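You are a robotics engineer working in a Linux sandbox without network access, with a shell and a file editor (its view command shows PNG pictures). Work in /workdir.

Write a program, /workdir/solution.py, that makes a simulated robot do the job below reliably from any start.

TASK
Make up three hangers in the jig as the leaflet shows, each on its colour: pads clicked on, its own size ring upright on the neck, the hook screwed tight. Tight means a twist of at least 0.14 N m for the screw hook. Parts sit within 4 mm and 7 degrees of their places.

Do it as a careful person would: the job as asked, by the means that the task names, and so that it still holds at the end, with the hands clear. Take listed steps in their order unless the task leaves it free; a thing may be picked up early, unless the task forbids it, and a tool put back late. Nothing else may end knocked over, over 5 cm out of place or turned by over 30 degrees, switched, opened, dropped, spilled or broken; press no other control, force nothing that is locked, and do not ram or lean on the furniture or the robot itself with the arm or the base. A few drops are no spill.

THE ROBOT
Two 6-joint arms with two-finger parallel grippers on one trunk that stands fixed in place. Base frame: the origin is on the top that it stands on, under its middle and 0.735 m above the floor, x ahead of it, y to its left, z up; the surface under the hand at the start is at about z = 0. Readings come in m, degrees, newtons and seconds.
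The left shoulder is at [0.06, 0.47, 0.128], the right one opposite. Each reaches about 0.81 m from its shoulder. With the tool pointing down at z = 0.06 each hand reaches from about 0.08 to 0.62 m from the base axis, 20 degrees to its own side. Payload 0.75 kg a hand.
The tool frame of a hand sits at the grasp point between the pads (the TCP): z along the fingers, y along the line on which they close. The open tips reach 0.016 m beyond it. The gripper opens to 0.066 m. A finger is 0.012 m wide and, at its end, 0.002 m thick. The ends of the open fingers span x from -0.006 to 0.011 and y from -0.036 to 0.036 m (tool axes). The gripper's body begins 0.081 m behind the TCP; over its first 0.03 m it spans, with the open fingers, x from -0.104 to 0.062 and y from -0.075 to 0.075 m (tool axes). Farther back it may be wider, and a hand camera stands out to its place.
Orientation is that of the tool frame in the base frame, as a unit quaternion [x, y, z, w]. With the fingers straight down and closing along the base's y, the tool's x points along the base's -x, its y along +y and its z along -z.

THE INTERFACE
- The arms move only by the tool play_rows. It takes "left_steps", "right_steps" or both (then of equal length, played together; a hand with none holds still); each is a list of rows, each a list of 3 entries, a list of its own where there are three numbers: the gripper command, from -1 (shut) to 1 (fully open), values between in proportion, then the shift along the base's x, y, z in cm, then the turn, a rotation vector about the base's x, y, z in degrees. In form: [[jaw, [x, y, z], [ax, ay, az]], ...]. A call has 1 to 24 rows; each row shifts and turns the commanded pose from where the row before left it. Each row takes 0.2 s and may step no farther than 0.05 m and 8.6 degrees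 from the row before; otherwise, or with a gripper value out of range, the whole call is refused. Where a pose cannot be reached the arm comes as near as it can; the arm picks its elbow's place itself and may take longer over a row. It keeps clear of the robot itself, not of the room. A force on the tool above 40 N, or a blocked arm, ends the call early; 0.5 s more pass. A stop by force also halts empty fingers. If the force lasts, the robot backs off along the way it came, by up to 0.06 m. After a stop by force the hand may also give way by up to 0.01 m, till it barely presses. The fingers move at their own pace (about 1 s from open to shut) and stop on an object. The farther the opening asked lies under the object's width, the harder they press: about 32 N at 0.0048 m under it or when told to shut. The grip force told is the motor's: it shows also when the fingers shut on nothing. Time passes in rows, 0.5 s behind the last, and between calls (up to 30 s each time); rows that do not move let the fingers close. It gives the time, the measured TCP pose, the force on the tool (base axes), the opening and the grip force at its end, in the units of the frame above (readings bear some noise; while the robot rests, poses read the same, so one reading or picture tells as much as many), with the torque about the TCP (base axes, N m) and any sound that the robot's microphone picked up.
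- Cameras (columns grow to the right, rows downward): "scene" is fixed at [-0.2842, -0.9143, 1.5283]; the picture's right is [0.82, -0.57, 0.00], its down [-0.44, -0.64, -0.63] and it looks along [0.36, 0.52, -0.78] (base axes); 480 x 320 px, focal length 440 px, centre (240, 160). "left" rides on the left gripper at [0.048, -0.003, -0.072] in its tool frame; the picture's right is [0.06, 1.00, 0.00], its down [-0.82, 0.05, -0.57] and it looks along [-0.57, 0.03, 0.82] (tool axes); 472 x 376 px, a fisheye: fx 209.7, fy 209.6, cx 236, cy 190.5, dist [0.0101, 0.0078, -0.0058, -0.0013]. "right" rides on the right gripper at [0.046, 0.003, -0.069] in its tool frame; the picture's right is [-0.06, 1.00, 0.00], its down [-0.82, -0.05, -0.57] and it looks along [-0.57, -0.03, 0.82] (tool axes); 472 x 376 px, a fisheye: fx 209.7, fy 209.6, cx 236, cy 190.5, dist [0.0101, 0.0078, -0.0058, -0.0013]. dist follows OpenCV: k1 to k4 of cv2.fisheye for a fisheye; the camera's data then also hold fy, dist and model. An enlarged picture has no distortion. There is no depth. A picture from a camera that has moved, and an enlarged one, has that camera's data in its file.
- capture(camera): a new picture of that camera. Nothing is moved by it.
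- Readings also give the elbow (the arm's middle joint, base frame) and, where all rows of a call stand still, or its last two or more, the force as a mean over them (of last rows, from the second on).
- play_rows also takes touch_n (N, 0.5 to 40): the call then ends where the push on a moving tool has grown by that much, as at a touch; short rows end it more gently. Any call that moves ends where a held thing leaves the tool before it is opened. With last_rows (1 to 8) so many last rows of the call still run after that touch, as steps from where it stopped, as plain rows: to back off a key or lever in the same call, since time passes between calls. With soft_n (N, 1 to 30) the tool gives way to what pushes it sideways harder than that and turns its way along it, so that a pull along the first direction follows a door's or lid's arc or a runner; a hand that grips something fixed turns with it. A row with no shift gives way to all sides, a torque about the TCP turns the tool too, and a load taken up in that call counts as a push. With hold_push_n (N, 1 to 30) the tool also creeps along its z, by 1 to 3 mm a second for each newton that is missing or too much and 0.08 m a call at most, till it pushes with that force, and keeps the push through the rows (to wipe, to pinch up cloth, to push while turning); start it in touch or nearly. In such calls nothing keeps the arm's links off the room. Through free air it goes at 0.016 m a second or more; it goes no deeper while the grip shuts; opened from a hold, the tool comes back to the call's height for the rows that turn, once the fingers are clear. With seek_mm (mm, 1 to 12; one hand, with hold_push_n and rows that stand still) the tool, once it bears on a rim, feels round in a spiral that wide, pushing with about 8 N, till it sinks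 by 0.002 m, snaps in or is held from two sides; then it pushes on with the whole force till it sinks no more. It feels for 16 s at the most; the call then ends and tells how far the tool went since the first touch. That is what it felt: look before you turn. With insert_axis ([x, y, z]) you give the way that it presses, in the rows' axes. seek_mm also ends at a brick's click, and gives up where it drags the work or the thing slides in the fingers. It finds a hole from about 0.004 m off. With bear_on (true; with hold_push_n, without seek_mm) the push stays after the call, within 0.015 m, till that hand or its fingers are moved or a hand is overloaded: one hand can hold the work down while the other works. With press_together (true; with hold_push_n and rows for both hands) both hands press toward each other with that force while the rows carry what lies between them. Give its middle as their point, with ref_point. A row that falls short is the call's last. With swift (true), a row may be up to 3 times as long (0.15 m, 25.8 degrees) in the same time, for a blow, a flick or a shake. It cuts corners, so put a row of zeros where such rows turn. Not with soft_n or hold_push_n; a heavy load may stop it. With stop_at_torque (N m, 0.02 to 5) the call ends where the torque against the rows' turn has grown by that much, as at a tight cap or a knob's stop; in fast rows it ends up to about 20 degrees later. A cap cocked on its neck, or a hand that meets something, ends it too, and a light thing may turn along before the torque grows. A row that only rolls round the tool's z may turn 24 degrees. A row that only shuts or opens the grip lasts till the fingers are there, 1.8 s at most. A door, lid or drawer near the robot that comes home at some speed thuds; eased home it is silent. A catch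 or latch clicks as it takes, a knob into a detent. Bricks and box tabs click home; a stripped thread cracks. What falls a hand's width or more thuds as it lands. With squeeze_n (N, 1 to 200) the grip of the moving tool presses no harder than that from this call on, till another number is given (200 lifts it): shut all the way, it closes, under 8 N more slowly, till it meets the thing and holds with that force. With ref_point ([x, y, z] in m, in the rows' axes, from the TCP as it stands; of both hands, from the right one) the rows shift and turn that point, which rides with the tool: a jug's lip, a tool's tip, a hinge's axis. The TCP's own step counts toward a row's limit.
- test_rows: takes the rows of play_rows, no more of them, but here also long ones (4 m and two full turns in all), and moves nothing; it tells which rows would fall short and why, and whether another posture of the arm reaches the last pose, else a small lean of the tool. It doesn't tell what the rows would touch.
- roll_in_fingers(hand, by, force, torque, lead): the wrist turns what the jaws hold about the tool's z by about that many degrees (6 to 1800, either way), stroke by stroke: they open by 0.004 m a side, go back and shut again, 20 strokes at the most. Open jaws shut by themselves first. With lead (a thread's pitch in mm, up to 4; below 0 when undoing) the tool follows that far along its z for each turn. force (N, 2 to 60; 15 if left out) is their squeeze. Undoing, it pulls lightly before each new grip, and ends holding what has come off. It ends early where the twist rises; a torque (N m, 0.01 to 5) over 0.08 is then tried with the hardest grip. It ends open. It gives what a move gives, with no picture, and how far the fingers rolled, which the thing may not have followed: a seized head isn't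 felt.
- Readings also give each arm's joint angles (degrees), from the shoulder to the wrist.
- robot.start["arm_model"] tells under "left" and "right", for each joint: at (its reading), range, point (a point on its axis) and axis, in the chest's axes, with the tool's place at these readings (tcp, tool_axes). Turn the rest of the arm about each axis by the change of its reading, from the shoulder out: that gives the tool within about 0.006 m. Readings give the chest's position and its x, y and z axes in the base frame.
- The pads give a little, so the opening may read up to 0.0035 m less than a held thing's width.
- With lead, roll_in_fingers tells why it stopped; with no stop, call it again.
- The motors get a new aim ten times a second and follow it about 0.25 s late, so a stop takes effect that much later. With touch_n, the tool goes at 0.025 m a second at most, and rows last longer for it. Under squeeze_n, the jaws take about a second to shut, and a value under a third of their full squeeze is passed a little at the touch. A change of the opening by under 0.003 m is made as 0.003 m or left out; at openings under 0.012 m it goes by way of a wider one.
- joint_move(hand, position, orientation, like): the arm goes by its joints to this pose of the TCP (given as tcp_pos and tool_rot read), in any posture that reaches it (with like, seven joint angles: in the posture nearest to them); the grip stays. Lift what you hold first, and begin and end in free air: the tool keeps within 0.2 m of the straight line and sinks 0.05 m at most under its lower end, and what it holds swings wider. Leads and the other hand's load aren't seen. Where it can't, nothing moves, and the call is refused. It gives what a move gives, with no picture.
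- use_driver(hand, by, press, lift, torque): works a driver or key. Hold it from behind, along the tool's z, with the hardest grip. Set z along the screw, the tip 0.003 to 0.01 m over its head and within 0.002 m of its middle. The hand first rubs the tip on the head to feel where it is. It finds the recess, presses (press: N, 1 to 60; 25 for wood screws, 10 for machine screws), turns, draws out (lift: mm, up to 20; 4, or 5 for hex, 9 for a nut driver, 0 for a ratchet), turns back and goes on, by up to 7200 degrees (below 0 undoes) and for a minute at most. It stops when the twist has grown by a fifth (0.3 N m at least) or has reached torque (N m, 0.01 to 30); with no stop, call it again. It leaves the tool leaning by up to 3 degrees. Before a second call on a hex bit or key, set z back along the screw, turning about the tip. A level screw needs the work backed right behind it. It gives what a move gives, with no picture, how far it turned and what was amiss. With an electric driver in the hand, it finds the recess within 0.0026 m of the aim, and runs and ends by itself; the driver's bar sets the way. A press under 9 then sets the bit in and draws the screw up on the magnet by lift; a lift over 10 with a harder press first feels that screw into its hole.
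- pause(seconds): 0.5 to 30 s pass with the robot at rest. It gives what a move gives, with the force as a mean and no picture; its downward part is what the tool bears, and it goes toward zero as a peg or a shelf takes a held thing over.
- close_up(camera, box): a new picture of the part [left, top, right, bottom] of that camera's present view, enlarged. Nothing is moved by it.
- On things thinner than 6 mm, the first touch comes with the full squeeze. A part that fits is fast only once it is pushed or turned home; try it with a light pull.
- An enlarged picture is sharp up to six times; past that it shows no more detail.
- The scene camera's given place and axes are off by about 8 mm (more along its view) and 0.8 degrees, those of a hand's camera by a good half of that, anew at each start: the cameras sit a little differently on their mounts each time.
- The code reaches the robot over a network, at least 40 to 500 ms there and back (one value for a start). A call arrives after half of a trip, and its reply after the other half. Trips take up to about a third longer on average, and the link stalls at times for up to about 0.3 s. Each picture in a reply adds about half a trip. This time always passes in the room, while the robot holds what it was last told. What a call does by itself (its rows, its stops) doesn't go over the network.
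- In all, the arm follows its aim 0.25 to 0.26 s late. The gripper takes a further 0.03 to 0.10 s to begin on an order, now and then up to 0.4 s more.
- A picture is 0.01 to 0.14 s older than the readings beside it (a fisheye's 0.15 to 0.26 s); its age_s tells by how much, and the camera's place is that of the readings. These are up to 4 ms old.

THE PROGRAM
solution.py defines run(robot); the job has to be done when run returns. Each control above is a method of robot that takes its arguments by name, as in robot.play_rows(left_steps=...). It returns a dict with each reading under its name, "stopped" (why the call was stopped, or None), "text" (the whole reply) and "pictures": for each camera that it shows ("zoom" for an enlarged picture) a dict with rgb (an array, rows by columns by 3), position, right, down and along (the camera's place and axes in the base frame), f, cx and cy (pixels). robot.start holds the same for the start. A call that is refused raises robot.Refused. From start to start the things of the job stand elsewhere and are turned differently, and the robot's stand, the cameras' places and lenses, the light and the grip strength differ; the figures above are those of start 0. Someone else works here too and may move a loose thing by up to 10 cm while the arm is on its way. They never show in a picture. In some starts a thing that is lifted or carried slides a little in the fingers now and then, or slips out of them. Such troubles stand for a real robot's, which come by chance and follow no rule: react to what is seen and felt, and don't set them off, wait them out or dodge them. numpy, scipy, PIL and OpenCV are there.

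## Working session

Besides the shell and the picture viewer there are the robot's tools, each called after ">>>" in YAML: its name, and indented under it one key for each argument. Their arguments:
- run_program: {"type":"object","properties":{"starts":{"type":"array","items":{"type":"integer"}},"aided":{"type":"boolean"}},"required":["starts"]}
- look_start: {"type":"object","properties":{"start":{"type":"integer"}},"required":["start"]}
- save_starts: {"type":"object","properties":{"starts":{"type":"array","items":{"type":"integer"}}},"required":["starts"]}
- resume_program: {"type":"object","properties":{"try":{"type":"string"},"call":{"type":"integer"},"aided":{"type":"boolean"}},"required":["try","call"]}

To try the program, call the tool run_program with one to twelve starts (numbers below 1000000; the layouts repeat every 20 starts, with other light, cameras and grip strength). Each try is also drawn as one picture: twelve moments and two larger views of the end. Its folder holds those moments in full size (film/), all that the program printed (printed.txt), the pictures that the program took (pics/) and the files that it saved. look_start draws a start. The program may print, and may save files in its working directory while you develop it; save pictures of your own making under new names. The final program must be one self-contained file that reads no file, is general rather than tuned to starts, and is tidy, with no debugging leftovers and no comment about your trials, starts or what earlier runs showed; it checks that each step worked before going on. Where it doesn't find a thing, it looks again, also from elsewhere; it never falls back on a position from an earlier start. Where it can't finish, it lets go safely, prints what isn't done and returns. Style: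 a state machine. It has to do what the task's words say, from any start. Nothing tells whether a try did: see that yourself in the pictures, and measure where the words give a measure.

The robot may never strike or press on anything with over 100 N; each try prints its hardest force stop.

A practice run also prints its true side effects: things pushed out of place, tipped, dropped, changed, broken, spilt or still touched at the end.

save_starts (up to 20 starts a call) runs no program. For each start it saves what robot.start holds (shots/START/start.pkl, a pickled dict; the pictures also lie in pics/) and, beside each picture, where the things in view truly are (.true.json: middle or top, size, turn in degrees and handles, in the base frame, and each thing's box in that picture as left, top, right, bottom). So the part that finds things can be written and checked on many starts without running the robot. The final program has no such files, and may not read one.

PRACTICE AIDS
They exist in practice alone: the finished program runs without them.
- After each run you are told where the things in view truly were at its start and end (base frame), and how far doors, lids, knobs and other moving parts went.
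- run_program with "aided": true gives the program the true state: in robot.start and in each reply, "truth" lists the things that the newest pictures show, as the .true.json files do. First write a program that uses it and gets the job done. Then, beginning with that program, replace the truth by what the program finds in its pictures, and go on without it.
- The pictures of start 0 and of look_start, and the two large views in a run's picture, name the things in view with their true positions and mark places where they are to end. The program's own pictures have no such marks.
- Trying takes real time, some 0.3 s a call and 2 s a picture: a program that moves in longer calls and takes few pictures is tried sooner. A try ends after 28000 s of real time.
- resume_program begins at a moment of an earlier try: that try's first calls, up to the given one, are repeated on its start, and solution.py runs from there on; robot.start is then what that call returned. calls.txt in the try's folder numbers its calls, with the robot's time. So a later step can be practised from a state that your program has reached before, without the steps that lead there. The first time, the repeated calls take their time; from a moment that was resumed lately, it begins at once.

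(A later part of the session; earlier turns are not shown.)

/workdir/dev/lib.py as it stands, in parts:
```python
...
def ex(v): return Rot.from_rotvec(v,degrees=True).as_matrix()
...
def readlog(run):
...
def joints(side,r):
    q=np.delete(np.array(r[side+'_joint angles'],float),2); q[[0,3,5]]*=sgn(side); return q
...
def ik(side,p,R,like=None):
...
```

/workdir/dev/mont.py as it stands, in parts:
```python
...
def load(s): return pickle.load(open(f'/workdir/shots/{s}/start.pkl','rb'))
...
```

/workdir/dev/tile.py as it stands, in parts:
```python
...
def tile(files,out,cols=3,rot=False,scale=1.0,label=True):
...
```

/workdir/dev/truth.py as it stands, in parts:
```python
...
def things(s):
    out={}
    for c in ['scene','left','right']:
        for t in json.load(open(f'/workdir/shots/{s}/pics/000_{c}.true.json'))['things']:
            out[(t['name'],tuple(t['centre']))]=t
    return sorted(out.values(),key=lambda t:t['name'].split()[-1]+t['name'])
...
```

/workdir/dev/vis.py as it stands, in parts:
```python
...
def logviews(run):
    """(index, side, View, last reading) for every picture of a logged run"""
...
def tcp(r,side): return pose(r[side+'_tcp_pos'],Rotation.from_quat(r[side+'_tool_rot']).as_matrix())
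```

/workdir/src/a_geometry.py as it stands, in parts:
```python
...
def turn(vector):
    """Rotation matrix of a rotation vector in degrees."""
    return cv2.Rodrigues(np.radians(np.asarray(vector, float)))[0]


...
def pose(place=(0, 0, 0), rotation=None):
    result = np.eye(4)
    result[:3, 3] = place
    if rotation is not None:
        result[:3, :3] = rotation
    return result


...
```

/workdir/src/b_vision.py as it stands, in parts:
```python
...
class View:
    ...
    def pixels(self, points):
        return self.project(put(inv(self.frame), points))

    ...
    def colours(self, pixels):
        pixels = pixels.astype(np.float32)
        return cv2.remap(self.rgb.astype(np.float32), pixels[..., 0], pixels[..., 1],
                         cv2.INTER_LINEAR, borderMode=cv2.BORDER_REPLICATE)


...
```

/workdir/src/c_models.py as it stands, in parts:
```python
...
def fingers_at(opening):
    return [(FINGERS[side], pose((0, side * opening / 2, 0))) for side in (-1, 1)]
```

View /workdir/start0/pics/000_scene.png

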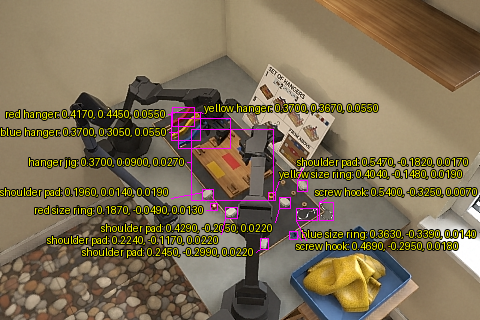

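```bash
cd /workdir; cat dev/t8.py; cat dev/tile.py dev/truth.py; ls runs/004_start0/pics runs/003_start0/pics | head -80; python3 -c "
import sys; sys.path.insert(0,'dev')
from truth import things
for t in things(0): print(t)
"
```

```text
from vis import *
import lib
out=pickle.load(open('kin.pkl','rb'))
def chain(side,q):
    Rz,Ry=lib.Rz,lib.Ry
    A=Rz(q[0]); B=A@Ry(q[1]); C=B@Ry(q[2]); D=C@Rz(q[3]); E=D@Ry(q[4]); R=E@Rz(q[5])
    s=lib.shoulder(side); e=s+B@[0.05955,0,0.3]; w=e+C@[0,0,0.3]; t=w+R@[0,0,0.1997]
    return np.array([s,s,e,w,w,w]),np.array([Z,A@Y,A@Y,C@Z,D@Y,E@Z]),t,R
def feats(o,prev):
    pts,ax,t,R=chain(o['side'],o['q'])
    Jq=np.vstack([np.cross(ax,t-pts).T*1e3*np.pi/180,ax.T])
    masses=[((pts[1]+pts[2])/2,0.8,1),((pts[2]+pts[3])/2,0.7,3),(t-R[:,2]*0.11-R[:,0]*0.01,0.8,5)]
    tau=np.array([sum(np.cross(c-pts[j],[0,0,-9.81*m])@ax[j] for c,m,l in masses if j<=l) for j in range(6)])
    F={'off':Jq,'grav':Jq*tau,'sgng':Jq*np.tanh(tau/0.1),'dir':Jq*np.sign(o['q']-prev),
       'base':np.vstack([np.c_[np.eye(3),np.cross(np.eye(3),t-pts[0]).T*1e3*np.pi/180],np.c_[np.zeros((3,3)),np.eye(3)]]),
       'tool':np.block([[R,np.zeros((3,3))],[np.zeros((3,3)),R]]),
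       'len':np.vstack([np.c_[unit(pts[2]-pts[1]),unit(pts[3]-pts[2])],np.zeros((3,2))]),
       'gain':Jq*(o['q']-[0,15,80,0,80,0])/57, 'sin':np.c_[Jq*np.sin(np.radians(o['q'])),Jq*np.cos(np.radians(o['q']))]}
    return F
W=np.array([1,1,1,4,4,4.])
for use in (['off'],['off','tool'],['off','tool','base'],['off','grav','tool'],['off','grav','tool','dir'],['off','grav','sgng','tool','dir'],['off','grav','sgng','tool','dir','base','len'],['off','grav','sgng','tool','dir','gain']):
  res=[]
  print(use)
  for s in (0,1,7,9,15,19):
    for side in ('left','right'):
      O=[o for o in out if o['start']==s and o['side']==side]
      d=np.array([np.r_[(o['true']-o['read'])[:3,3]*1e3,turn_of(o['true']@inv(o['read']))] for o in O])[1:]
      A=np.array([np.hstack([feats(o,p['q'])[u] for u in use]) for p,o in zip(O,O[1:])])
      Aw=(A*W[:,None]).reshape(-1,A.shape[2]); w=np.linalg.norm(d[:,:3],axis=1)<25
      for it in range(8):
        ww=np.repeat(w,6); x=np.linalg.solve((Aw.T*ww)@Aw+0.02*np.eye(A.shape[2]),(Aw.T*ww)@(d*W).ravel())
        r=d-A@x; e=np.linalg.norm(r*W,axis=1); w=1/(1+(e/np.median(e)/2)**4)
      res.append(r[w>.2])
      if len(use)==2: print('   out',s,side,[(o['index'],round(o['share'],2),round(float(k)),round(o['doubt'][:3].max()*1e3,1).item()) for o,k,ww in zip(O[1:],e,w) if ww<=.2])
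      if use==['off']: print('  ',s,side[0],np.median(d,0),x)
      if len(use)==5 and 'sgng' in use and s in (0,7,15): print('  ',s,side[0],*[f'{u}{x[6*i:6*i+6]}' for i,u in enumerate(use)])
  print('  rms',np.vstack(res).std(0))
import sys,cv2,numpy as np
def tile(files,out,cols=3,rot=False,scale=1.0,label=True):
    ims=[]
    for f in files:
        im=cv2.imread(f) if isinstance(f,str) else f
        if rot: im=im[::-1,::-1].copy()
        if scale!=1: im=cv2.resize(im,None,fx=scale,fy=scale,interpolation=cv2.INTER_CUBIC if scale>1 else cv2.INTER_AREA)
        if label and isinstance(f,str): cv2.putText(im,f.split('/')[-1][:-4],(4,14),0,0.5,(0,255,0),1)
        ims.append(im)
    h=max(i.shape[0] for i in ims); w=max(i.shape[1] for i in ims)
    cols=min(cols,len(ims)); rows=-(-len(ims)//cols)
    o=np.zeros((rows*h,cols*w,3),np.uint8)
    for k,i in enumerate(ims): o[k//cols*h:k//cols*h+i.shape[0],k%cols*w:k%cols*w+i.shape[1]]=i
    cv2.imwrite(out,o)
if __name__=='__main__':
    import argparse
    a=argparse.ArgumentParser(); a.add_argument('files',nargs='+'); a.add_argument('-o',default='/workdir/view/t.png'); a.add_argument('-c',type=int,default=3); a.add_argument('-r',action='store_true'); a.add_argument('-s',type=float,default=1)
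    a=a.parse_args(); tile(a.files,a.o,a.c,a.r,a.s)
import json,pickle
def things(s):
    out={}
    for c in ['scene','left','right']:
        for t in json.load(open(f'/workdir/shots/{s}/pics/000_{c}.true.json'))['things']:
            out[(t['name'],tuple(t['centre']))]=t
    return sorted(out.values(),key=lambda t:t['name'].split()[-1]+t['name'])
if __name__=='__main__':
  for s in range(20):
    d=pickle.load(open(f'/workdir/shots/{s}/start.pkl','rb'))
    print('---',s,d['left_tcp_pos'],d['right_tcp_pos'],d['pictures']['scene']['position'],d['pictures']['scene']['f'])
    th=things(s)
    for k in ['jig','hanger','ring','pad','hook']:
        print('  ',k,' | '.join(f"{t['name'][0]} {t['centre'][0]*1000:.0f},{t['centre'][1]*1000:.0f},{t['centre'][2]*1000:.0f} y{t['yaw']:.0f} t{t['tilt']}" for t in th if t['name'].endswith(k)))
    print('  other',[t for t in th if t['name'].split()[-1] not in ['jig','hanger','ring','pad','hook']])
runs/003_start0/pics:
000_left.json
000_left.png
000_right.json
000_right.png
000_scene.json
000_scene.png
001_zoom.json
001_zoom.png
002_zoom.json
002_zoom.png
003_zoom.json
003_zoom.png
004_zoom.json
004_zoom.png
005_zoom.json
005_zoom.png
006_left.json
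006_left.png
012_zoom.json
012_zoom.png
013_zoom.json
013_zoom.png
014_zoom.json
014_zoom.png
015_zoom.json
015_zoom.png

runs/004_start0/pics:
000_left.json
000_left.png
000_right.json
000_right.png
000_scene.json
000_scene.png
003_left.json
003_left.png
004_zoom.json
004_zoom.png
007_left.json
007_left.png
008_zoom.json
008_zoom.png
009_zoom.json
009_zoom.png
012_left.json
012_left.png
013_zoom.json
013_zoom.png
015_left.json
015_left.png
017_left.json
017_left.png
018_zoom.json
018_zoom.png
019_zoom.json
019_zoom.png
021_zoom.json
021_zoom.png
023_left.json
023_left.png
024_zoom.json
024_zoom.png
025_zoom.json
025_zoom.png
028_right.json
028_right.png
029_zoom.json
029_zoom.png
030_zoom.json
030_zoom.png
031_zoom.json
031_zoom.png
034_right.json
034_right.png
035_zoom.json
035_zoom.png
037_right.json
037_right.png
040_right.json
{'name': 'blue hanger', 'centre': [0.37, 0.305, 0.055], 'size': [0.28, 0.022, 0.088], 'yaw': 0.0, 'tilt': 0, 'foot_top_z': [0.011, 0.099], 'box': [391, 84, 452, 190]}
{'name': 'red hanger', 'centre': [0.417, 0.445, 0.055], 'size': [0.28, 0.022, 0.088], 'yaw': 3.0, 'tilt': 0, 'foot_top_z': [0.011, 0.099], 'box': [439, 124, 465, 198]}
{'name': 'yellow hanger', 'centre': [0.37, 0.367, 0.055], 'size': [0.28, 0.022, 0.088], 'yaw': 0.0, 'tilt': 0, 'foot_top_z': [0.011, 0.099], 'box': [406, 90, 463, 189]}
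{'name': 'screw hook', 'centre': [0.514, -0.002, 0.017], 'size': [0.047, 0.02, 0.086], 'yaw': 138.0, 'tilt': 97, 'foot_top_z': [-0.001, 0.036], 'box': [280, 199, 309, 222]}
{'name': 'screw hook', 'centre': [0.54, -0.325, 0.007], 'size': [0.047, 0.02, 0.086], 'yaw': -13.0, 'tilt': 96, 'foot_top_z': [-0.009, 0.022]}
{'name': 'screw hook', 'centre': [0.469, -0.295, 0.018], 'size': [0.047, 0.02, 0.086], 'yaw': -110.0, 'tilt': 96, 'foot_top_z': [0.002, 0.033]}
{'name': 'hanger jig', 'centre': [0.37, 0.09, 0.027], 'size': [0.31, 0.22, 0.032], 'yaw': -90.0, 'tilt': 0, 'foot_top_z': [0.011, 0.043], 'box': [262, 71, 431, 199]}
{'name': 'shoulder pad', 'centre': [0.429, -0.205, 0.022], 'size': [0.044, 0.034, 0.021], 'yaw': 100.0, 'tilt': 0, 'foot_top_z': [0.011, 0.032], 'box': [177, 159, 202, 180]}
{'name': 'shoulder pad', 'centre': [0.547, -0.182, 0.017], 'size': [0.044, 0.034, 0.021], 'yaw': 72.0, 'tilt': 27, 'foot_top_z': [0.0, 0.034], 'box': [193, 212, 217, 229]}
{'name': 'shoulder pad', 'centre': [0.308, -0.177, 0.022], 'size': [0.044, 0.034, 0.021], 'yaw': -169.0, 'tilt': 0, 'foot_top_z': [0.011, 0.032], 'box': [190, 83, 216, 115]}
{'name': 'shoulder pad', 'centre': [0.224, -0.117, 0.022], 'size': [0.044, 0.034, 0.021], 'yaw': -175.0, 'tilt': 0, 'foot_top_z': [0.011, 0.032], 'box': [235, 30, 260, 60]}
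{'name': 'shoulder pad', 'centre': [0.245, -0.299, 0.022], 'size': [0.044, 0.034, 0.021], 'yaw': 39.0, 'tilt': 0, 'foot_top_z': [0.011, 0.032], 'box': [108, 45, 146, 83]}
{'name': 'shoulder pad', 'centre': [0.196, 0.014, 0.019], 'size': [0.044, 0.034, 0.021], 'yaw': 172.0, 'tilt': 24, 'foot_top_z': [-0.001, 0.038], 'box': [314, 27, 346, 60]}
{'name': 'blue size ring', 'centre': [0.363, -0.339, 0.014], 'size': [0.027, 0.027, 0.015], 'yaw': -43.0, 'tilt': 36, 'foot_top_z': [-0.003, 0.031], 'box': [106, 126, 122, 144]}
{'name': 'red size ring', 'centre': [0.187, -0.049, 0.013], 'size': [0.027, 0.027, 0.015], 'yaw': -85.0, 'tilt': 90, 'foot_top_z': [-0.005, 0.03], 'box': [281, 21, 304, 36]}
{'name': 'yellow size ring', 'centre': [0.404, -0.148, 0.019], 'size': [0.027, 0.027, 0.015], 'yaw': -45.0, 'tilt': 0, 'foot_top_z': [0.011, 0.026], 'box': [213, 147, 230, 166]}
```

```bash
cd /workdir; ls runs/004_start0/pics/*.png | wc -l; python3 dev/tile.py runs/003_start0/pics/01[2-5]_zoom.png -c 2 -o view/leaf.png; python3 dev/tile.py $(ls runs/004_start0/pics/*zoom.png | head -12) -c 4 -s 0.8 -o view/t1.png;  python3 dev/tile.py $(ls runs/004_start0/pics/*zoom.png | tail -n +13) -c 4 -s 0.8 -o view/t2.png
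```

```text
28
```

View /workdir/view/leaf.png

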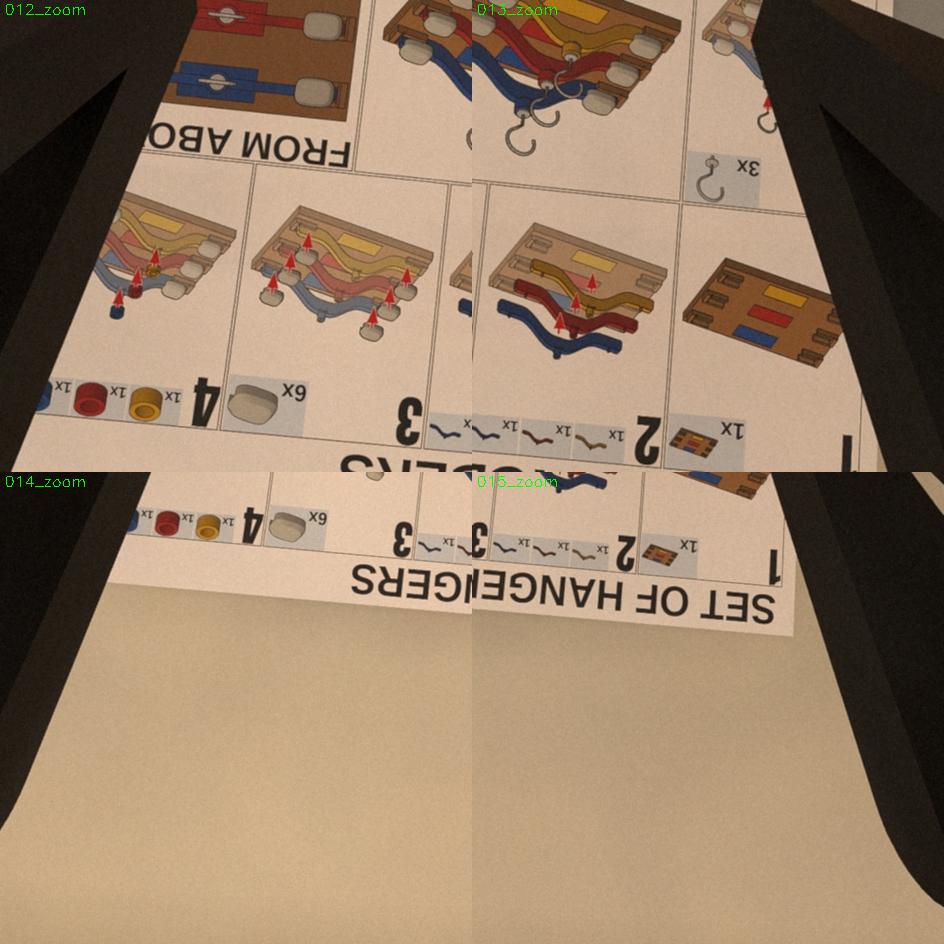

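View /workdir/view/t1.png

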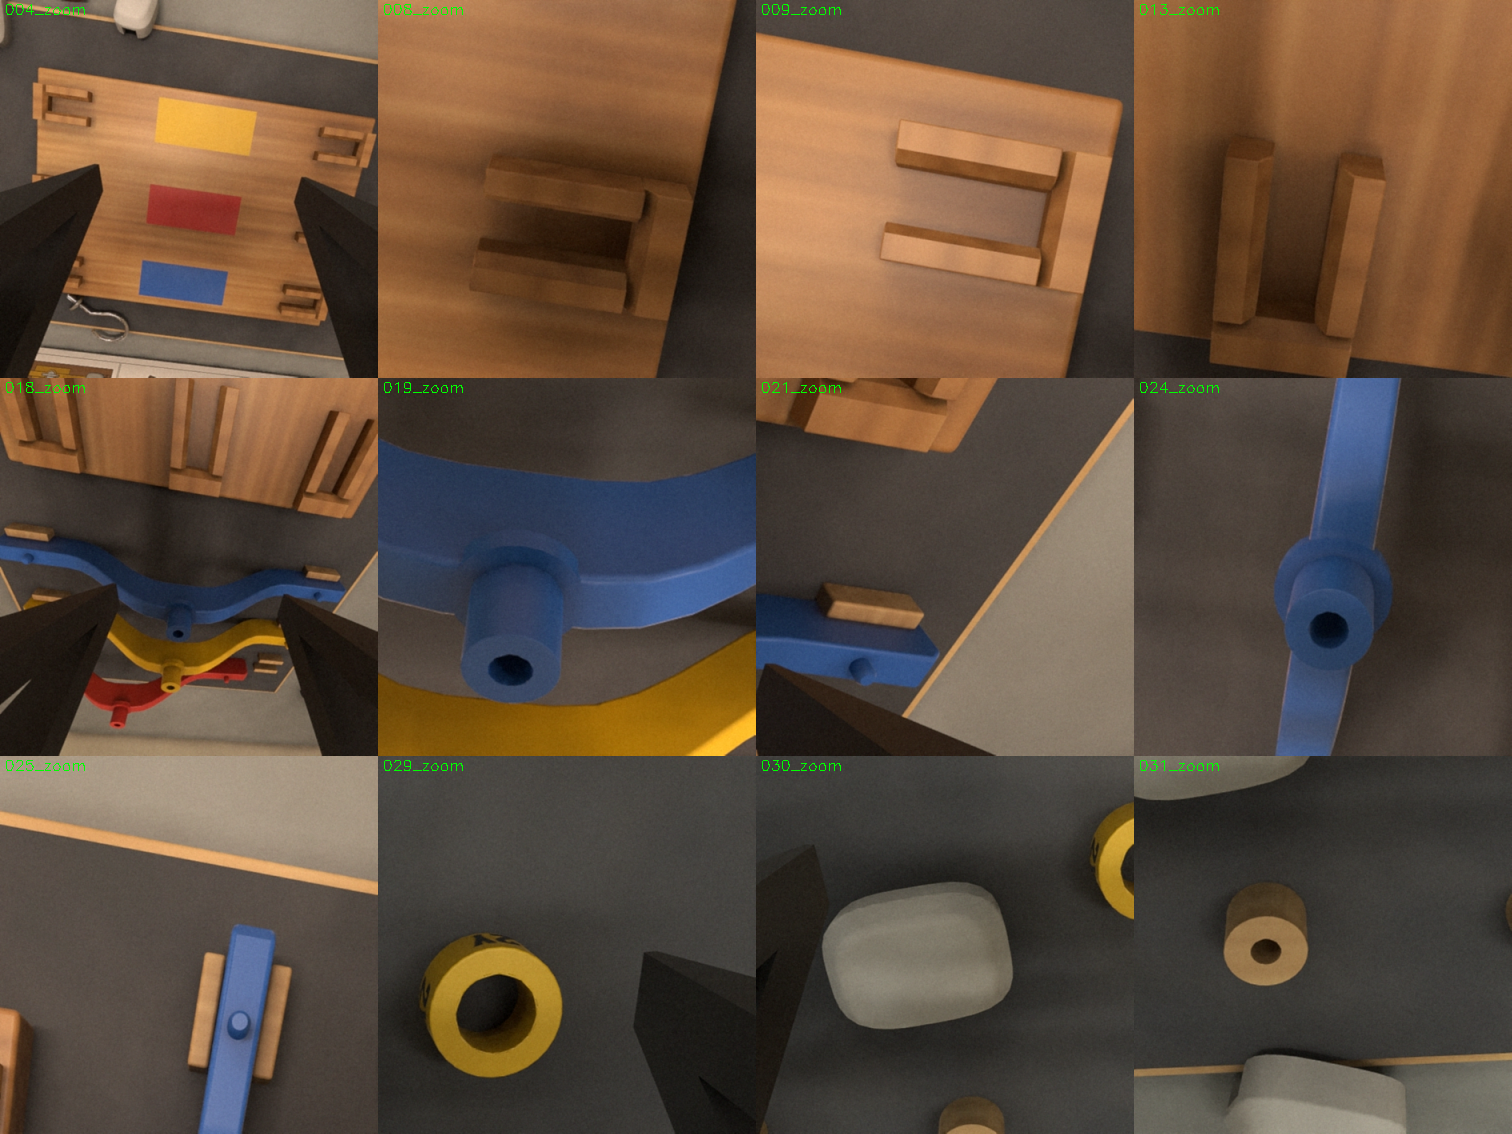

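View /workdir/view/t2.png

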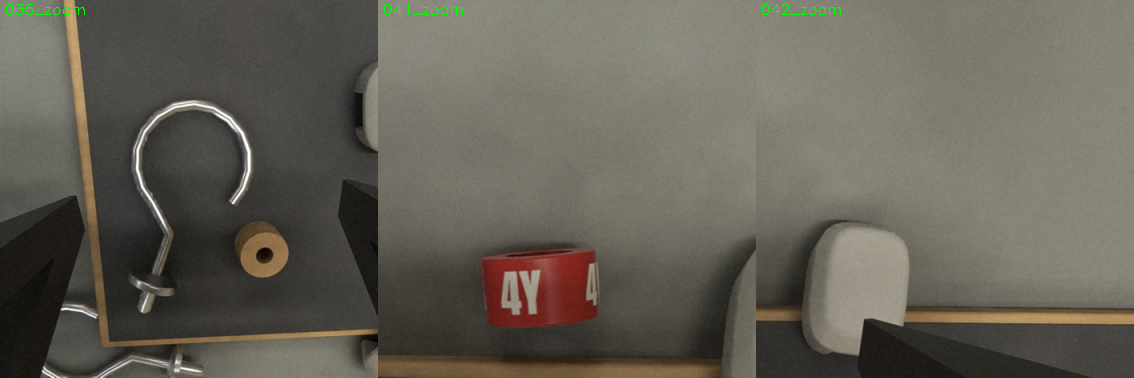

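```bash
cd /workdir; cat dev/cmdtrack.py; cat dev/an2.py; ls runs/006_start8 runs/007_start3; cat runs/007_start3/solution.py 2>/dev/null | head -60; python3 - <<'E'
import sys; sys.path.insert(0,'dev')
from lib import *
l=readlog((7,3))
print(len(l)); print({k:v for k,v in l[5][2].items()}); print(l[5][1])
E
```

```text
from lib import *
import sys
l=readlog(int(sys.argv[1]))
st=l[0][2]
cmd={s:(np.array(st[s+'_tcp_pos']),Rot.from_quat(st[s+'_tool_rot']).as_matrix()) for s in ('left','right')}
for i,(name,kw,r,tag,t) in enumerate(l):
    if name!='play_rows': continue
    for s in ('left','right'):
        if s+'_steps' in kw:
            p,R=cmd[s]
            for row in kw[s+'_steps']:
                p=p+np.array(row[1])/100; R=ex(row[2])@R
            cmd[s]=(p,R)
            pm=np.array(r[s+'_tcp_pos']); Rm=Rot.from_quat(r[s+'_tool_rot']).as_matrix()
            extra=[k+':'+str(v)[:150] for k,v in r.items() if not (k.startswith(('left_','right_','chest','left joints','right joints')) or k in('stopped','text','time','pictures','truth'))]
            print(i,s[0],len(kw[s+'_steps']),np.round(p,3),np.round((pm-p)*1000,1),np.round(rv(Rm@R.T),1),r[s+'_joint angles'],r['stopped'] or '',*extra)
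from lib import *
import glob
np.set_printoptions(suppress=True,linewidth=200,precision=2)
for r in (7,8,9):
    l=readlog(r); print(r,l[0][4],l[-1][4],l[-1][2]['time'])
    for tag,q,m,e,t,f in pickle.load(open(glob.glob(f'/workdir/runs/00{r}*/out.pkl')[0],'rb'))[:40 if r==7 else 20]:
        print(f'{tag:8}',t,m-q,*e,f)
runs/006_start8:
calls.txt
film
film.png
log.pkl
pics
printed.txt
solution.py

runs/007_start3:
calls.txt
film
film.png
log.pkl
out.pkl
pics
printed.txt
solution.py
import sys; sys.path.insert(0,'/workdir/dev')
from lib import *
def run(robot):
    rb=Log(robot); L=Arm(rb,'left'); R=Arm(rb,'right')
    R.go([0.30,-0.30,0.25],tool())
    q0=ik('left',np.array([0.35,0.12,0.13]),tool(0,0))
    qgo(L,q0)
    out=[]
    def rec(q,tag):
        out.append((tag,q.copy(),joints('left',rb.last),L.err(),rb.last['time'],L.get('ft_force')))
    rng=np.random.default_rng(1)
    for t in range(8):
        q=q0+rng.uniform(-3,3,6); qgo(L,q); rec(q,'direct')
        rb.pause(seconds=1); rec(q,'pause')
        qplay(L,[q]*2); rec(q,'still')
        qplay(L,[q]*2); rec(q,'still')
        amp=np.array([0.6,1.2,-1.2,1,1,1])
        n=8 if t%2 else 4
        qs=[]
        for k in range(2*n):
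            qs+= [q+amp*(1-k/(2*n))*(-1)**k]*(1 if t%2 else 2)
        qplay(L,qs+[q]*3); rec(q,f'dither{n}')
    pickle.dump(out,open('out.pkl','wb'))
    print(time.time())
43
{'stopped': None, 'text': "time: 9.1\nleft_tcp_pos: [0.3622, 0.1184, 0.1233]\nleft_tool_rot: [0.001, 1.0, 0.006, 0.018]\nleft_ft_force: [-4.2, 4.4, -0.4]\nleft_mean force: [-3.91, 4.63, -0.86]\nleft_wrist_torque: [0.04, 0.1, 0.02]\nleft_grip_width: 0.0659\nleft_finger_force: 0.1\nleft_joint angles: [50.2, 21.8, 0.0, 80.0, -2.1, 77.4, 50.5]\nleft_elbow: [0.1669, 0.342, 0.3839]\nright_tcp_pos: [0.2991, -0.3003, 0.2497]\nright_tool_rot: [0.0, 1.0, -0.003, -0.003]\nright_ft_force: [2.1, 2.9, 0.5]\nright_mean force: [2.7, 2.28, 1.73]\nright_wrist_torque: [-0.08, 0.07, -0.04]\nright_grip_width: 0.0659\nright_finger_force: 0.0\nright_joint angles: [35.3, -12.1, 0.0, 99.1, 0.0, 93.5, 35.2]\nright_elbow: [0.056, -0.473, 0.4338]\nleft joints allow a turn about the tool's z of: [220.0, -120.0]\nchest position: [-0.0001, 0.0001, 0.1279]\nchest axes: [[1.0, 0.0, 0.0], [0.0, 1.0, 0.0], [0.0, 0.0, 1.0]]", 'time': 9.1, 'left_tcp_pos': [0.3622, 0.1184, 0.1233], 'left_tool_rot': [0.001, 1.0, 0.006, 0.018], 'left_ft_force': [-4.2, 4.4, -0.4], 'left_mean force': [-3.91, 4.63, -0.86], 'left_wrist_torque': [0.04, 0.1, 0.02], 'left_grip_width': 0.0659, 'left_finger_force': 0.1, 'left_joint angles': [50.2, 21.8, 0.0, 80.0, -2.1, 77.4, 50.5], 'left_elbow': [0.1669, 0.342, 0.3839], 'right_tcp_pos': [0.2991, -0.3003, 0.2497], 'right_tool_rot': [0.0, 1.0, -0.003, -0.003], 'right_ft_force': [2.1, 2.9, 0.5], 'right_mean force': [2.7, 2.28, 1.73], 'right_wrist_torque': [-0.08, 0.07, -0.04], 'right_grip_width': 0.0659, 'right_finger_force': 0.0, 'right_joint angles': [35.3, -12.1, 0.0, 99.1, 0.0, 93.5, 35.2], 'right_elbow': [0.056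, -0.473, 0.4338], "left joints allow a turn about the tool's z of": [220.0, -120.0], 'chest position': [-0.0001, 0.0001, 0.1279], 'chest axes': [[1.0, 0.0, 0.0], [0.0, 1.0, 0.0], [0.0, 0.0, 1.0]], 'pictures': {}}
{'left_steps': [[1.0, [0.0, 0.0, 0.0], [0.0, 0.0, 0.0]], [1.0, [0.0, 0.0, 0.0], [0.0, 0.0, 0.0]]]}
```

```bash
cd /workdir; cat runs/006_start8/solution.py | sed -n 1,60p; python3 - <<'E'
import sys; sys.path.insert(0,'dev')
from lib import *
np.set_printoptions(suppress=True,linewidth=200,precision=2)
l=readlog((6,8))
st=l[0][2]
cmd={s:(np.array(st[s+'_tcp_pos']),Rot.from_quat(st[s+'_tool_rot']).as_matrix()) for s in ('left','right')}
pq=None
for i,(name,kw,r,tag,t) in enumerate(l):
    if name!='play_rows': continue
    s='left'
    if s+'_steps' in kw:
        p,R=cmd[s]
        for row in kw[s+'_steps']:
            p=p+np.array(row[1])/100; R=ex(row[2])@R
        cmd[s]=(p,R); c=ik(s,p,R); m=joints(s,r)
        if pq is not None and i<75: print(i,len(kw[s+'_steps']),'dc',c-pq[0],'dm',m-pq[1],'lag',m-c)
        pq=(c,m)
E
```

```text
import sys; sys.path.insert(0,'/workdir/dev')
from lib import *
def run(robot):
    rb=Log(robot); L=Arm(rb,'left'); R=Arm(rb,'right')
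    R.go([0.30,-0.30,0.25],tool())
    q0=ik('left',np.array([0.35,0.12,0.13]),tool(0,0))
    qgo(L,q0)
    out=[]
    def rec(q,tag):
        out.append((tag,q.copy(),joints('left',rb.last),ik('left',*L.meas()),rb.last['time'],L.get('ft_force')))
    rec(q0,'a')
    for j in range(6):
        st=0.15 if j<3 else 0.25
        for k in list(range(1,11))+list(range(9,-11,-1))+list(range(-9,1)):
            q=q0.copy(); q[j]+=k*st; qplay(L,[q,q]); rec(q,f'j{j}')
    for k in range(5):
        rb.pause(seconds=3); rec(q0,'pause')
    rng=np.random.default_rng(1)
    for t in range(12):
        q=q0+rng.uniform(-2,2,6); qgo(L,q); rec(q,'direct')
        amp=np.array([1.0,1.5,1.5,2,2,2])
        n=10 if t%2 else 5
        qs=[]
        for k in range(2*n):
            qs+= [q+amp*(1-k/(2*n))*(-1)**k]*(1 if t%2 else 2)
        qplay(L,qs+[q]*3); rec(q,f'dither{n}')
    pickle.dump(out,open('out.pkl','wb'))
3 2 dc [0.15 0.   0.   0.   0.   0.  ] dm [ 0.1 -0.1  0.2  0.  -0.4  0. ] lag [-0.09  0.61  0.1  -0.   -0.11  0.16]
4 2 dc [ 0.15  0.    0.   -0.    0.   -0.  ] dm [ 0.2 -0.2  0.3  0.  -0.1  0. ] lag [-0.04  0.41  0.4  -0.   -0.21  0.16]
5 2 dc [ 0.15 -0.    0.   -0.    0.    0.  ] dm [ 0.   0.   0.1  0.  -0.1  0. ] lag [-0.19  0.41  0.5   0.   -0.31  0.16]
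6 2 dc [ 0.15  0.   -0.    0.    0.    0.  ] dm [ 0.2 -0.1  0.1  0.   0.   0.1] lag [-0.14  0.31  0.6  -0.   -0.31  0.26]
7 2 dc [ 0.15  0.    0.   -0.    0.   -0.  ] dm [ 0.3  0.   0.  -0.2  0.   0. ] lag [ 0.01  0.31  0.6  -0.2  -0.31  0.26]
8 2 dc [ 0.15 -0.    0.    0.   -0.    0.  ] dm [0.2 0.  0.  0.  0.  0. ] lag [ 0.06  0.31  0.6  -0.2  -0.31  0.26]
9 2 dc [ 0.15  0.   -0.    0.    0.    0.  ] dm [0.1 0.  0.1 0.  0.1 0.1] lag [ 0.01  0.31  0.7  -0.2  -0.21  0.36]
10 2 dc [ 0.15  0.    0.   -0.   -0.    0.  ] dm [ 0.  -0.1  0.   0.1 -0.2 -0.3] lag [-0.14  0.21  0.7  -0.1  -0.41  0.06]
11 2 dc [0.15 0.   0.   0.   0.   0.  ] dm [0.1 0.  0.  0.  0.  0. ] lag [-0.19  0.21  0.7  -0.1  -0.41  0.06]
12 2 dc [ 0.15  0.    0.   -0.    0.   -0.  ] dm [0.2 0.  0.  0.  0.1 0. ] lag [-0.14  0.21  0.7  -0.1  -0.31  0.06]
13 2 dc [-0.15  0.    0.    0.    0.    0.  ] dm [ 0.   0.   0.   0.1  0.1 -0.1] lag [ 0.01  0.21  0.7   0.   -0.21 -0.04]
14 2 dc [-0.15  0.    0.   -0.   -0.    0.  ] dm [ 0.  -0.1  0.   0.   0.1 -0.2] lag [ 0.16  0.11  0.7   0.   -0.11 -0.24]
15 2 dc [-0.15  0.   -0.    0.    0.   -0.  ] dm [ 0.   0.   0.  -0.1 -0.2  0.2] lag [ 0.31  0.11  0.7  -0.1  -0.31 -0.04]
16 2 dc [-0.15  0.    0.   -0.   -0.    0.  ] dm [-0.3  0.   0.   0.   0.1  0. ] lag [ 0.16  0.11  0.7  -0.1  -0.21 -0.04]
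17 2 dc [-0.15  0.    0.   -0.    0.    0.  ] dm [-0.1  0.   0.   0.   0.   0. ] lag [ 0.21  0.11  0.7  -0.1  -0.21 -0.04]
18 2 dc [-0.15  0.   -0.    0.    0.    0.  ] dm [-0.2  0.   0.   0.   0.  -0.1] lag [ 0.16  0.11  0.7  -0.1  -0.21 -0.14]
19 2 dc [-0.15 -0.    0.   -0.   -0.    0.  ] dm [-0.2  0.  -0.1  0.   0.1  0. ] lag [ 0.11  0.11  0.6  -0.1  -0.11 -0.14]
20 2 dc [-0.15  0.    0.    0.    0.    0.  ] dm [-0.1  0.   0.   0.1  0.   0. ] lag [ 0.16  0.11  0.6  -0.   -0.11 -0.14]
21 2 dc [-0.15  0.    0.    0.    0.    0.  ] dm [-0.2 -0.1  0.   0.   0.1  0. ] lag [ 0.11  0.01  0.6  -0.   -0.01 -0.14]
22 2 dc [-0.15  0.    0.   -0.    0.    0.  ] dm [ 0.   0.   0.  -0.2  0.   0.3] lag [ 0.26  0.01  0.6  -0.2  -0.01  0.16]
23 2 dc [-0.15  0.    0.    0.    0.    0.  ] dm [0. 0. 0. 0. 0. 0.] lag [ 0.41  0.01  0.6  -0.2  -0.01  0.16]
24 2 dc [-0.15 -0.    0.   -0.   -0.   -0.  ] dm [-0.4  0.   0.   0.   0.   0. ] lag [ 0.16  0.01  0.6  -0.2  -0.01  0.16]
25 2 dc [-0.15  0.   -0.   -0.    0.   -0.  ] dm [-0.1  0.  -0.1  0.   0.   0. ] lag [ 0.21  0.01  0.5  -0.2  -0.01  0.16]
26 2 dc [-0.15 -0.    0.    0.   -0.    0.  ] dm [-0.1  0.   0.   0.   0.1 -0.1] lag [ 0.26  0.01  0.5  -0.2   0.09  0.06]
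27 2 dc [-0.15  0.   -0.   -0.    0.   -0.  ] dm [-0.2  0.   0.   0.   0.   0. ] lag [ 0.21  0.01  0.5  -0.2   0.09  0.06]
28 2 dc [-0.15 -0.    0.    0.   -0.   -0.  ] dm [-0.1  0.   0.   0.   0.   0. ] lag [ 0.26  0.01  0.5  -0.2   0.09  0.06]
29 2 dc [-0.15  0.    0.   -0.   -0.   -0.  ] dm [-0.2  0.  -0.1  0.   0.   0. ] lag [ 0.21  0.01  0.4  -0.2   0.09  0.06]
30 2 dc [-0.15 -0.    0.    0.    0.    0.  ] dm [-0.2  0.   0.   0.   0.   0. ] lag [ 0.16  0.01  0.4  -0.2   0.09  0.06]
31 2 dc [-0.15  0.    0.    0.   -0.    0.  ] dm [-0.1  0.   0.   0.   0.   0. ] lag [ 0.21  0.01  0.4  -0.2   0.09  0.06]
32 2 dc [-0.15 -0.    0.   -0.   -0.   -0.  ] dm [-0.1  0.   0.   0.1  0.   0. ] lag [ 0.26  0.01  0.4  -0.1   0.09  0.06]
33 2 dc [ 0.15  0.   -0.    0.    0.    0.  ] dm [0. 0. 0. 0. 0. 0.] lag [ 0.11  0.01  0.4  -0.1   0.09  0.06]
34 2 dc [ 0.15 -0.    0.   -0.   -0.    0.  ] dm [ 0.  -0.1  0.   0.   0.   0. ] lag [-0.04 -0.09  0.4  -0.1   0.09  0.06]
35 2 dc [ 0.15  0.    0.   -0.    0.   -0.  ] dm [0. 0. 0. 0. 0. 0.] lag [-0.19 -0.09  0.4  -0.1   0.09  0.06]
36 2 dc [0.15 0.   0.   0.   0.   0.  ] dm [0.1 0.  0.  0.1 0.  0. ] lag [-0.24 -0.09  0.4   0.    0.09  0.06]
37 2 dc [ 0.15  0.    0.   -0.    0.    0.  ] dm [0.2 0.  0.  0.  0.  0. ] lag [-0.19 -0.09  0.4   0.    0.09  0.06]
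38 2 dc [ 0.15 -0.    0.    0.   -0.    0.  ] dm [0.1 0.  0.  0.  0.  0. ] lag [-0.24 -0.09  0.4  -0.    0.09  0.06]
39 2 dc [ 0.15  0.    0.   -0.    0.   -0.  ] dm [0.2 0.  0.  0.  0.  0.1] lag [-0.19 -0.09  0.4   0.    0.09  0.16]
40 2 dc [ 0.15 -0.    0.    0.    0.    0.  ] dm [ 0.1  0.   0.   0.   0.  -0.1] lag [-0.24 -0.09  0.4  -0.    0.09  0.06]
41 2 dc [ 0.15  0.    0.    0.   -0.   -0.  ] dm [0.2 0.  0.  0.1 0.  0. ] lag [-0.19 -0.09  0.4   0.1   0.09  0.06]
42 2 dc [ 0.15  0.    0.   -0.    0.    0.  ] dm [0.1 0.  0.  0.  0.  0. ] lag [-0.24 -0.09  0.4   0.1   0.09  0.06]
43 2 dc [ 0.    0.15  0.   -0.   -0.    0.  ] dm [ 0.1 -0.1  0.   0.  -0.1  0. ] lag [-0.14 -0.34  0.4   0.1  -0.01  0.06]
44 2 dc [ 0.    0.15  0.    0.    0.   -0.  ] dm [0.  0.  0.  0.  0.1 0. ] lag [-0.14 -0.49  0.4   0.1   0.09  0.06]
45 2 dc [-0.    0.15  0.   -0.    0.    0.  ] dm [ 0.   0.   0.1  0.  -0.2  0. ] lag [-0.14 -0.64  0.5   0.1  -0.11  0.06]
46 2 dc [ 0.    0.15  0.   -0.   -0.    0.  ] dm [ 0.1  0.   0.  -0.1  0.1  0.1] lag [-0.04 -0.79  0.5   0.   -0.01  0.16]
47 2 dc [-0.    0.15  0.    0.    0.   -0.  ] dm [ 0.   0.1  0.  -0.1 -0.1  0. ] lag [-0.04 -0.84  0.5  -0.1  -0.11  0.16]
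48 2 dc [ 0.    0.15  0.   -0.   -0.    0.  ] dm [0. 0. 0. 0. 0. 0.] lag [-0.04 -0.99  0.5  -0.1  -0.11  0.16]
49 2 dc [ 0.    0.15  0.   -0.    0.    0.  ] dm [0.  0.3 0.  0.  0.1 0. ] lag [-0.04 -0.84  0.5  -0.1  -0.01  0.16]
50 2 dc [0.   0.15 0.   0.   0.   0.  ] dm [0.  0.1 0.  0.  0.1 0. ] lag [-0.04 -0.89  0.5  -0.1   0.09  0.16]
51 2 dc [ 0.    0.15  0.    0.   -0.    0.  ] dm [ 0.   0.   0.   0.  -0.1  0. ] lag [-0.04 -1.04  0.5  -0.1  -0.01  0.16]
52 2 dc [ 0.    0.15  0.   -0.    0.   -0.  ] dm [ 0.   0.1  0.   0.  -0.3  0. ] lag [-0.04 -1.09  0.5  -0.1  -0.31  0.16]
53 2 dc [ 0.   -0.15 -0.    0.    0.    0.  ] dm [0. 0. 0. 0. 0. 0.] lag [-0.04 -0.94  0.5  -0.1  -0.31  0.16]
54 2 dc [ 0.   -0.15  0.   -0.    0.    0.  ] dm [0.  0.  0.  0.  0.1 0. ] lag [-0.04 -0.79  0.5  -0.1  -0.21  0.16]
55 2 dc [-0.   -0.15  0.   -0.    0.   -0.  ] dm [0.  0.  0.  0.  0.4 0. ] lag [-0.04 -0.64  0.5  -0.1   0.19  0.16]
56 2 dc [ 0.   -0.15 -0.    0.    0.    0.  ] dm [0.  0.  0.  0.  0.1 0. ] lag [-0.04 -0.49  0.5  -0.1   0.29  0.16]
57 2 dc [ 0.   -0.15  0.    0.    0.    0.  ] dm [ 0.   0.   0.   0.1 -0.2  0. ] lag [-0.04 -0.34  0.5   0.    0.09  0.16]
58 2 dc [ 0.   -0.15 -0.   -0.    0.    0.  ] dm [0. 0. 0. 0. 0. 0.] lag [-0.04 -0.19  0.5   0.    0.09  0.16]
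59 2 dc [-0.   -0.15  0.    0.   -0.   -0.  ] dm [ 0.   0.  -0.1  0.   0.3  0. ] lag [-0.04 -0.04  0.4   0.    0.39  0.16]
60 2 dc [ 0.   -0.15  0.    0.   -0.    0.  ] dm [ 0.   0.   0.   0.  -0.4  0. ] lag [-0.04  0.11  0.4   0.   -0.01  0.16]
61 2 dc [ 0.   -0.15  0.   -0.    0.    0.  ] dm [0. 0. 0. 0. 0. 0.] lag [-0.04  0.26  0.4   0.   -0.01  0.16]
62 2 dc [ 0.   -0.15  0.    0.    0.    0.  ] dm [0.  0.  0.  0.  0.3 0. ] lag [-0.04  0.41  0.4   0.    0.29  0.16]
63 2 dc [-0.   -0.15  0.   -0.   -0.   -0.  ] dm [ 0.   0.  -0.1  0.   0.   0. ] lag [-0.04  0.56  0.3   0.    0.29  0.16]
64 2 dc [ 0.   -0.15  0.   -0.    0.    0.  ] dm [ 0.  -0.2  0.   0.  -0.4  0. ] lag [-0.04  0.51  0.3   0.   -0.11  0.16]
65 2 dc [ 0.   -0.15  0.    0.   -0.    0.  ] dm [ 0.  -0.2  0.1  0.  -0.1  0. ] lag [-0.04  0.46  0.4   0.   -0.21  0.16]
66 2 dc [ 0.   -0.15  0.   -0.   -0.   -0.  ] dm [0.  0.  0.  0.  0.1 0. ] lag [-0.04  0.61  0.4   0.   -0.11  0.16]
67 2 dc [ 0.   -0.15 -0.   -0.    0.    0.  ] dm [ 0.  -0.3  0.   0.   0.   0. ] lag [-0.04  0.46  0.4   0.   -0.11  0.16]
68 2 dc [ 0.   -0.15 -0.    0.    0.   -0.  ] dm [0.  0.  0.  0.  0.1 0. ] lag [-0.04  0.61  0.4   0.   -0.01  0.16]
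69 2 dc [ 0.   -0.15 -0.    0.    0.    0.  ] dm [ 0.  -0.1  0.   0.   0.   0. ] lag [-0.04  0.66  0.4   0.   -0.01  0.16]
70 2 dc [ 0.   -0.15  0.    0.   -0.    0.  ] dm [0. 0. 0. 0. 0. 0.] lag [-0.04  0.81  0.4  -0.   -0.01  0.16]
71 2 dc [-0.   -0.15 -0.   -0.    0.    0.  ] dm [ 0.  -0.5  0.   0.  -0.3  0. ] lag [-0.04  0.46  0.4   0.   -0.31  0.16]
72 2 dc [-0.   -0.15  0.    0.    0.   -0.  ] dm [0. 0. 0. 0. 0. 0.] lag [-0.04  0.61  0.4   0.   -0.31  0.16]
73 2 dc [ 0.    0.15  0.   -0.   -0.    0.  ] dm [ 0.  -0.1  0.   0.   0.   0. ] lag [-0.04  0.36  0.4   0.   -0.31  0.16]
74 2 dc [ 0.    0.15  0.    0.   -0.    0.  ] dm [0.  0.  0.1 0.  0.  0. ] lag [-0.04  0.21  0.5  -0.   -0.31  0.16]
```

```bash
cd /workdir; python3 - <<'E'
import sys; sys.path.insert(0,'dev')
from vis import *
vs=[v for v in logviews((8,0)) if v.tag=='gripper']
tile([np.clip(v.rgb[...,::-1]*1.6,0,255).astype(np.uint8) for v in vs if not v.zoom],'view/t.png',2,scale=1.5)
E
ls runs/008_start0/film
```

```text
00_0s.png
01_32s.png
02_56s.png
03_87s.png
04_107s.png
05_142s.png
06_174s.png
07_222s.png
08_261s.png
09_329s.png
10_388s.png
11_469s.png
```

View /workdir/view/t.png

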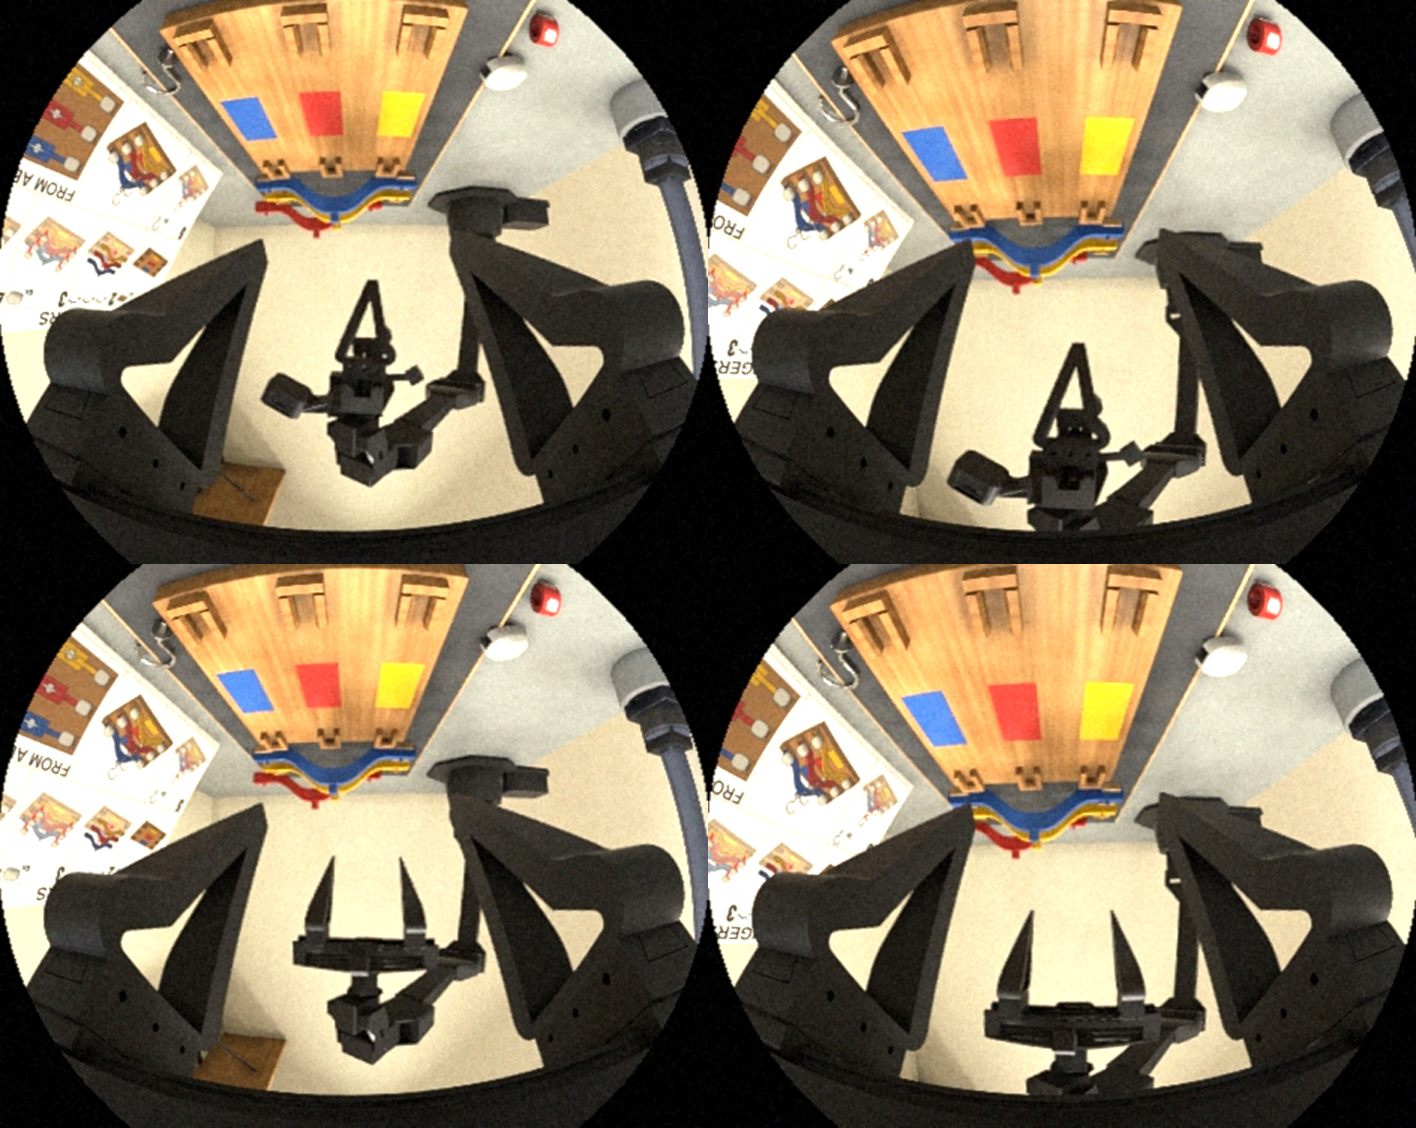

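```bash
cd /workdir; python3 - <<'E'
import sys; sys.path.insert(0,'dev')
from vis import *
mounts=pickle.load(open('dev/mounts.pkl','rb'))
ims=[]
for s in (1,):
  vs=[v for v in logviews((8,s)) if v.tag=='gripper' and not v.zoom]
  for k,v in enumerate(vs):
    if k not in (0,2): continue
    Tr=tcp(v.reading,'right'); Tl=tcp(v.reading,'left'); v.frame=Tr@mounts[(s,'right')]
    v.screens=[(f,inv(mounts[(s,'right')])@p,1.5*MM) for f,p in fingers_at(0.066)]
    best=None
    rng=np.random.default_rng(0)
    for t in range(60):
        T0=Tl@pose(rng.normal(0,0.015,3),turn(rng.normal(0,2,3)))
        f=Fit([v],fingers_at(0.066),T0,np.array([.01]*3+[3]*3),[12,8,4,2],pitch=2)
        if best is None or f.share*f.count>best.share*best.count: best=f
    print(best.share,best.count,gap(best.pivot,Tl))
    T=best.pivot
    u,w=np.meshgrid(np.arange(-130,130,0.4),np.arange(-220,40,0.4))
    P=np.stack([u,0*u,w],-1) if k==0 else np.stack([0*u,u,w],-1)
    im=np.clip(v.colours(v.pixels(put(T,P*MM)))[...,::-1]*2,0,255).astype(np.uint8).copy()
    for a in range(-120,130,20):
        x=int((a+130)/0.4); cv2.line(im,(x,0),(x,650),(0,160,0),1); cv2.putText(im,str(a),(x-10,645),0,0.4,(0,0,255),1)
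    for a in range(-220,40,20):
        y=int((a+220)/0.4); cv2.line(im,(0,y),(650,y),(0,160,0),1); cv2.putText(im,str(a),(2,y),0,0.4,(0,0,255),1)
    ims.append(im)
tile(ims,'view/t.png',2)
E
```

```text
0.8933333333333333 75 (0.01893539989999869, 6.060789875103897)
0.79 100 (0.05217773811013463, 4.81984506632613)
```

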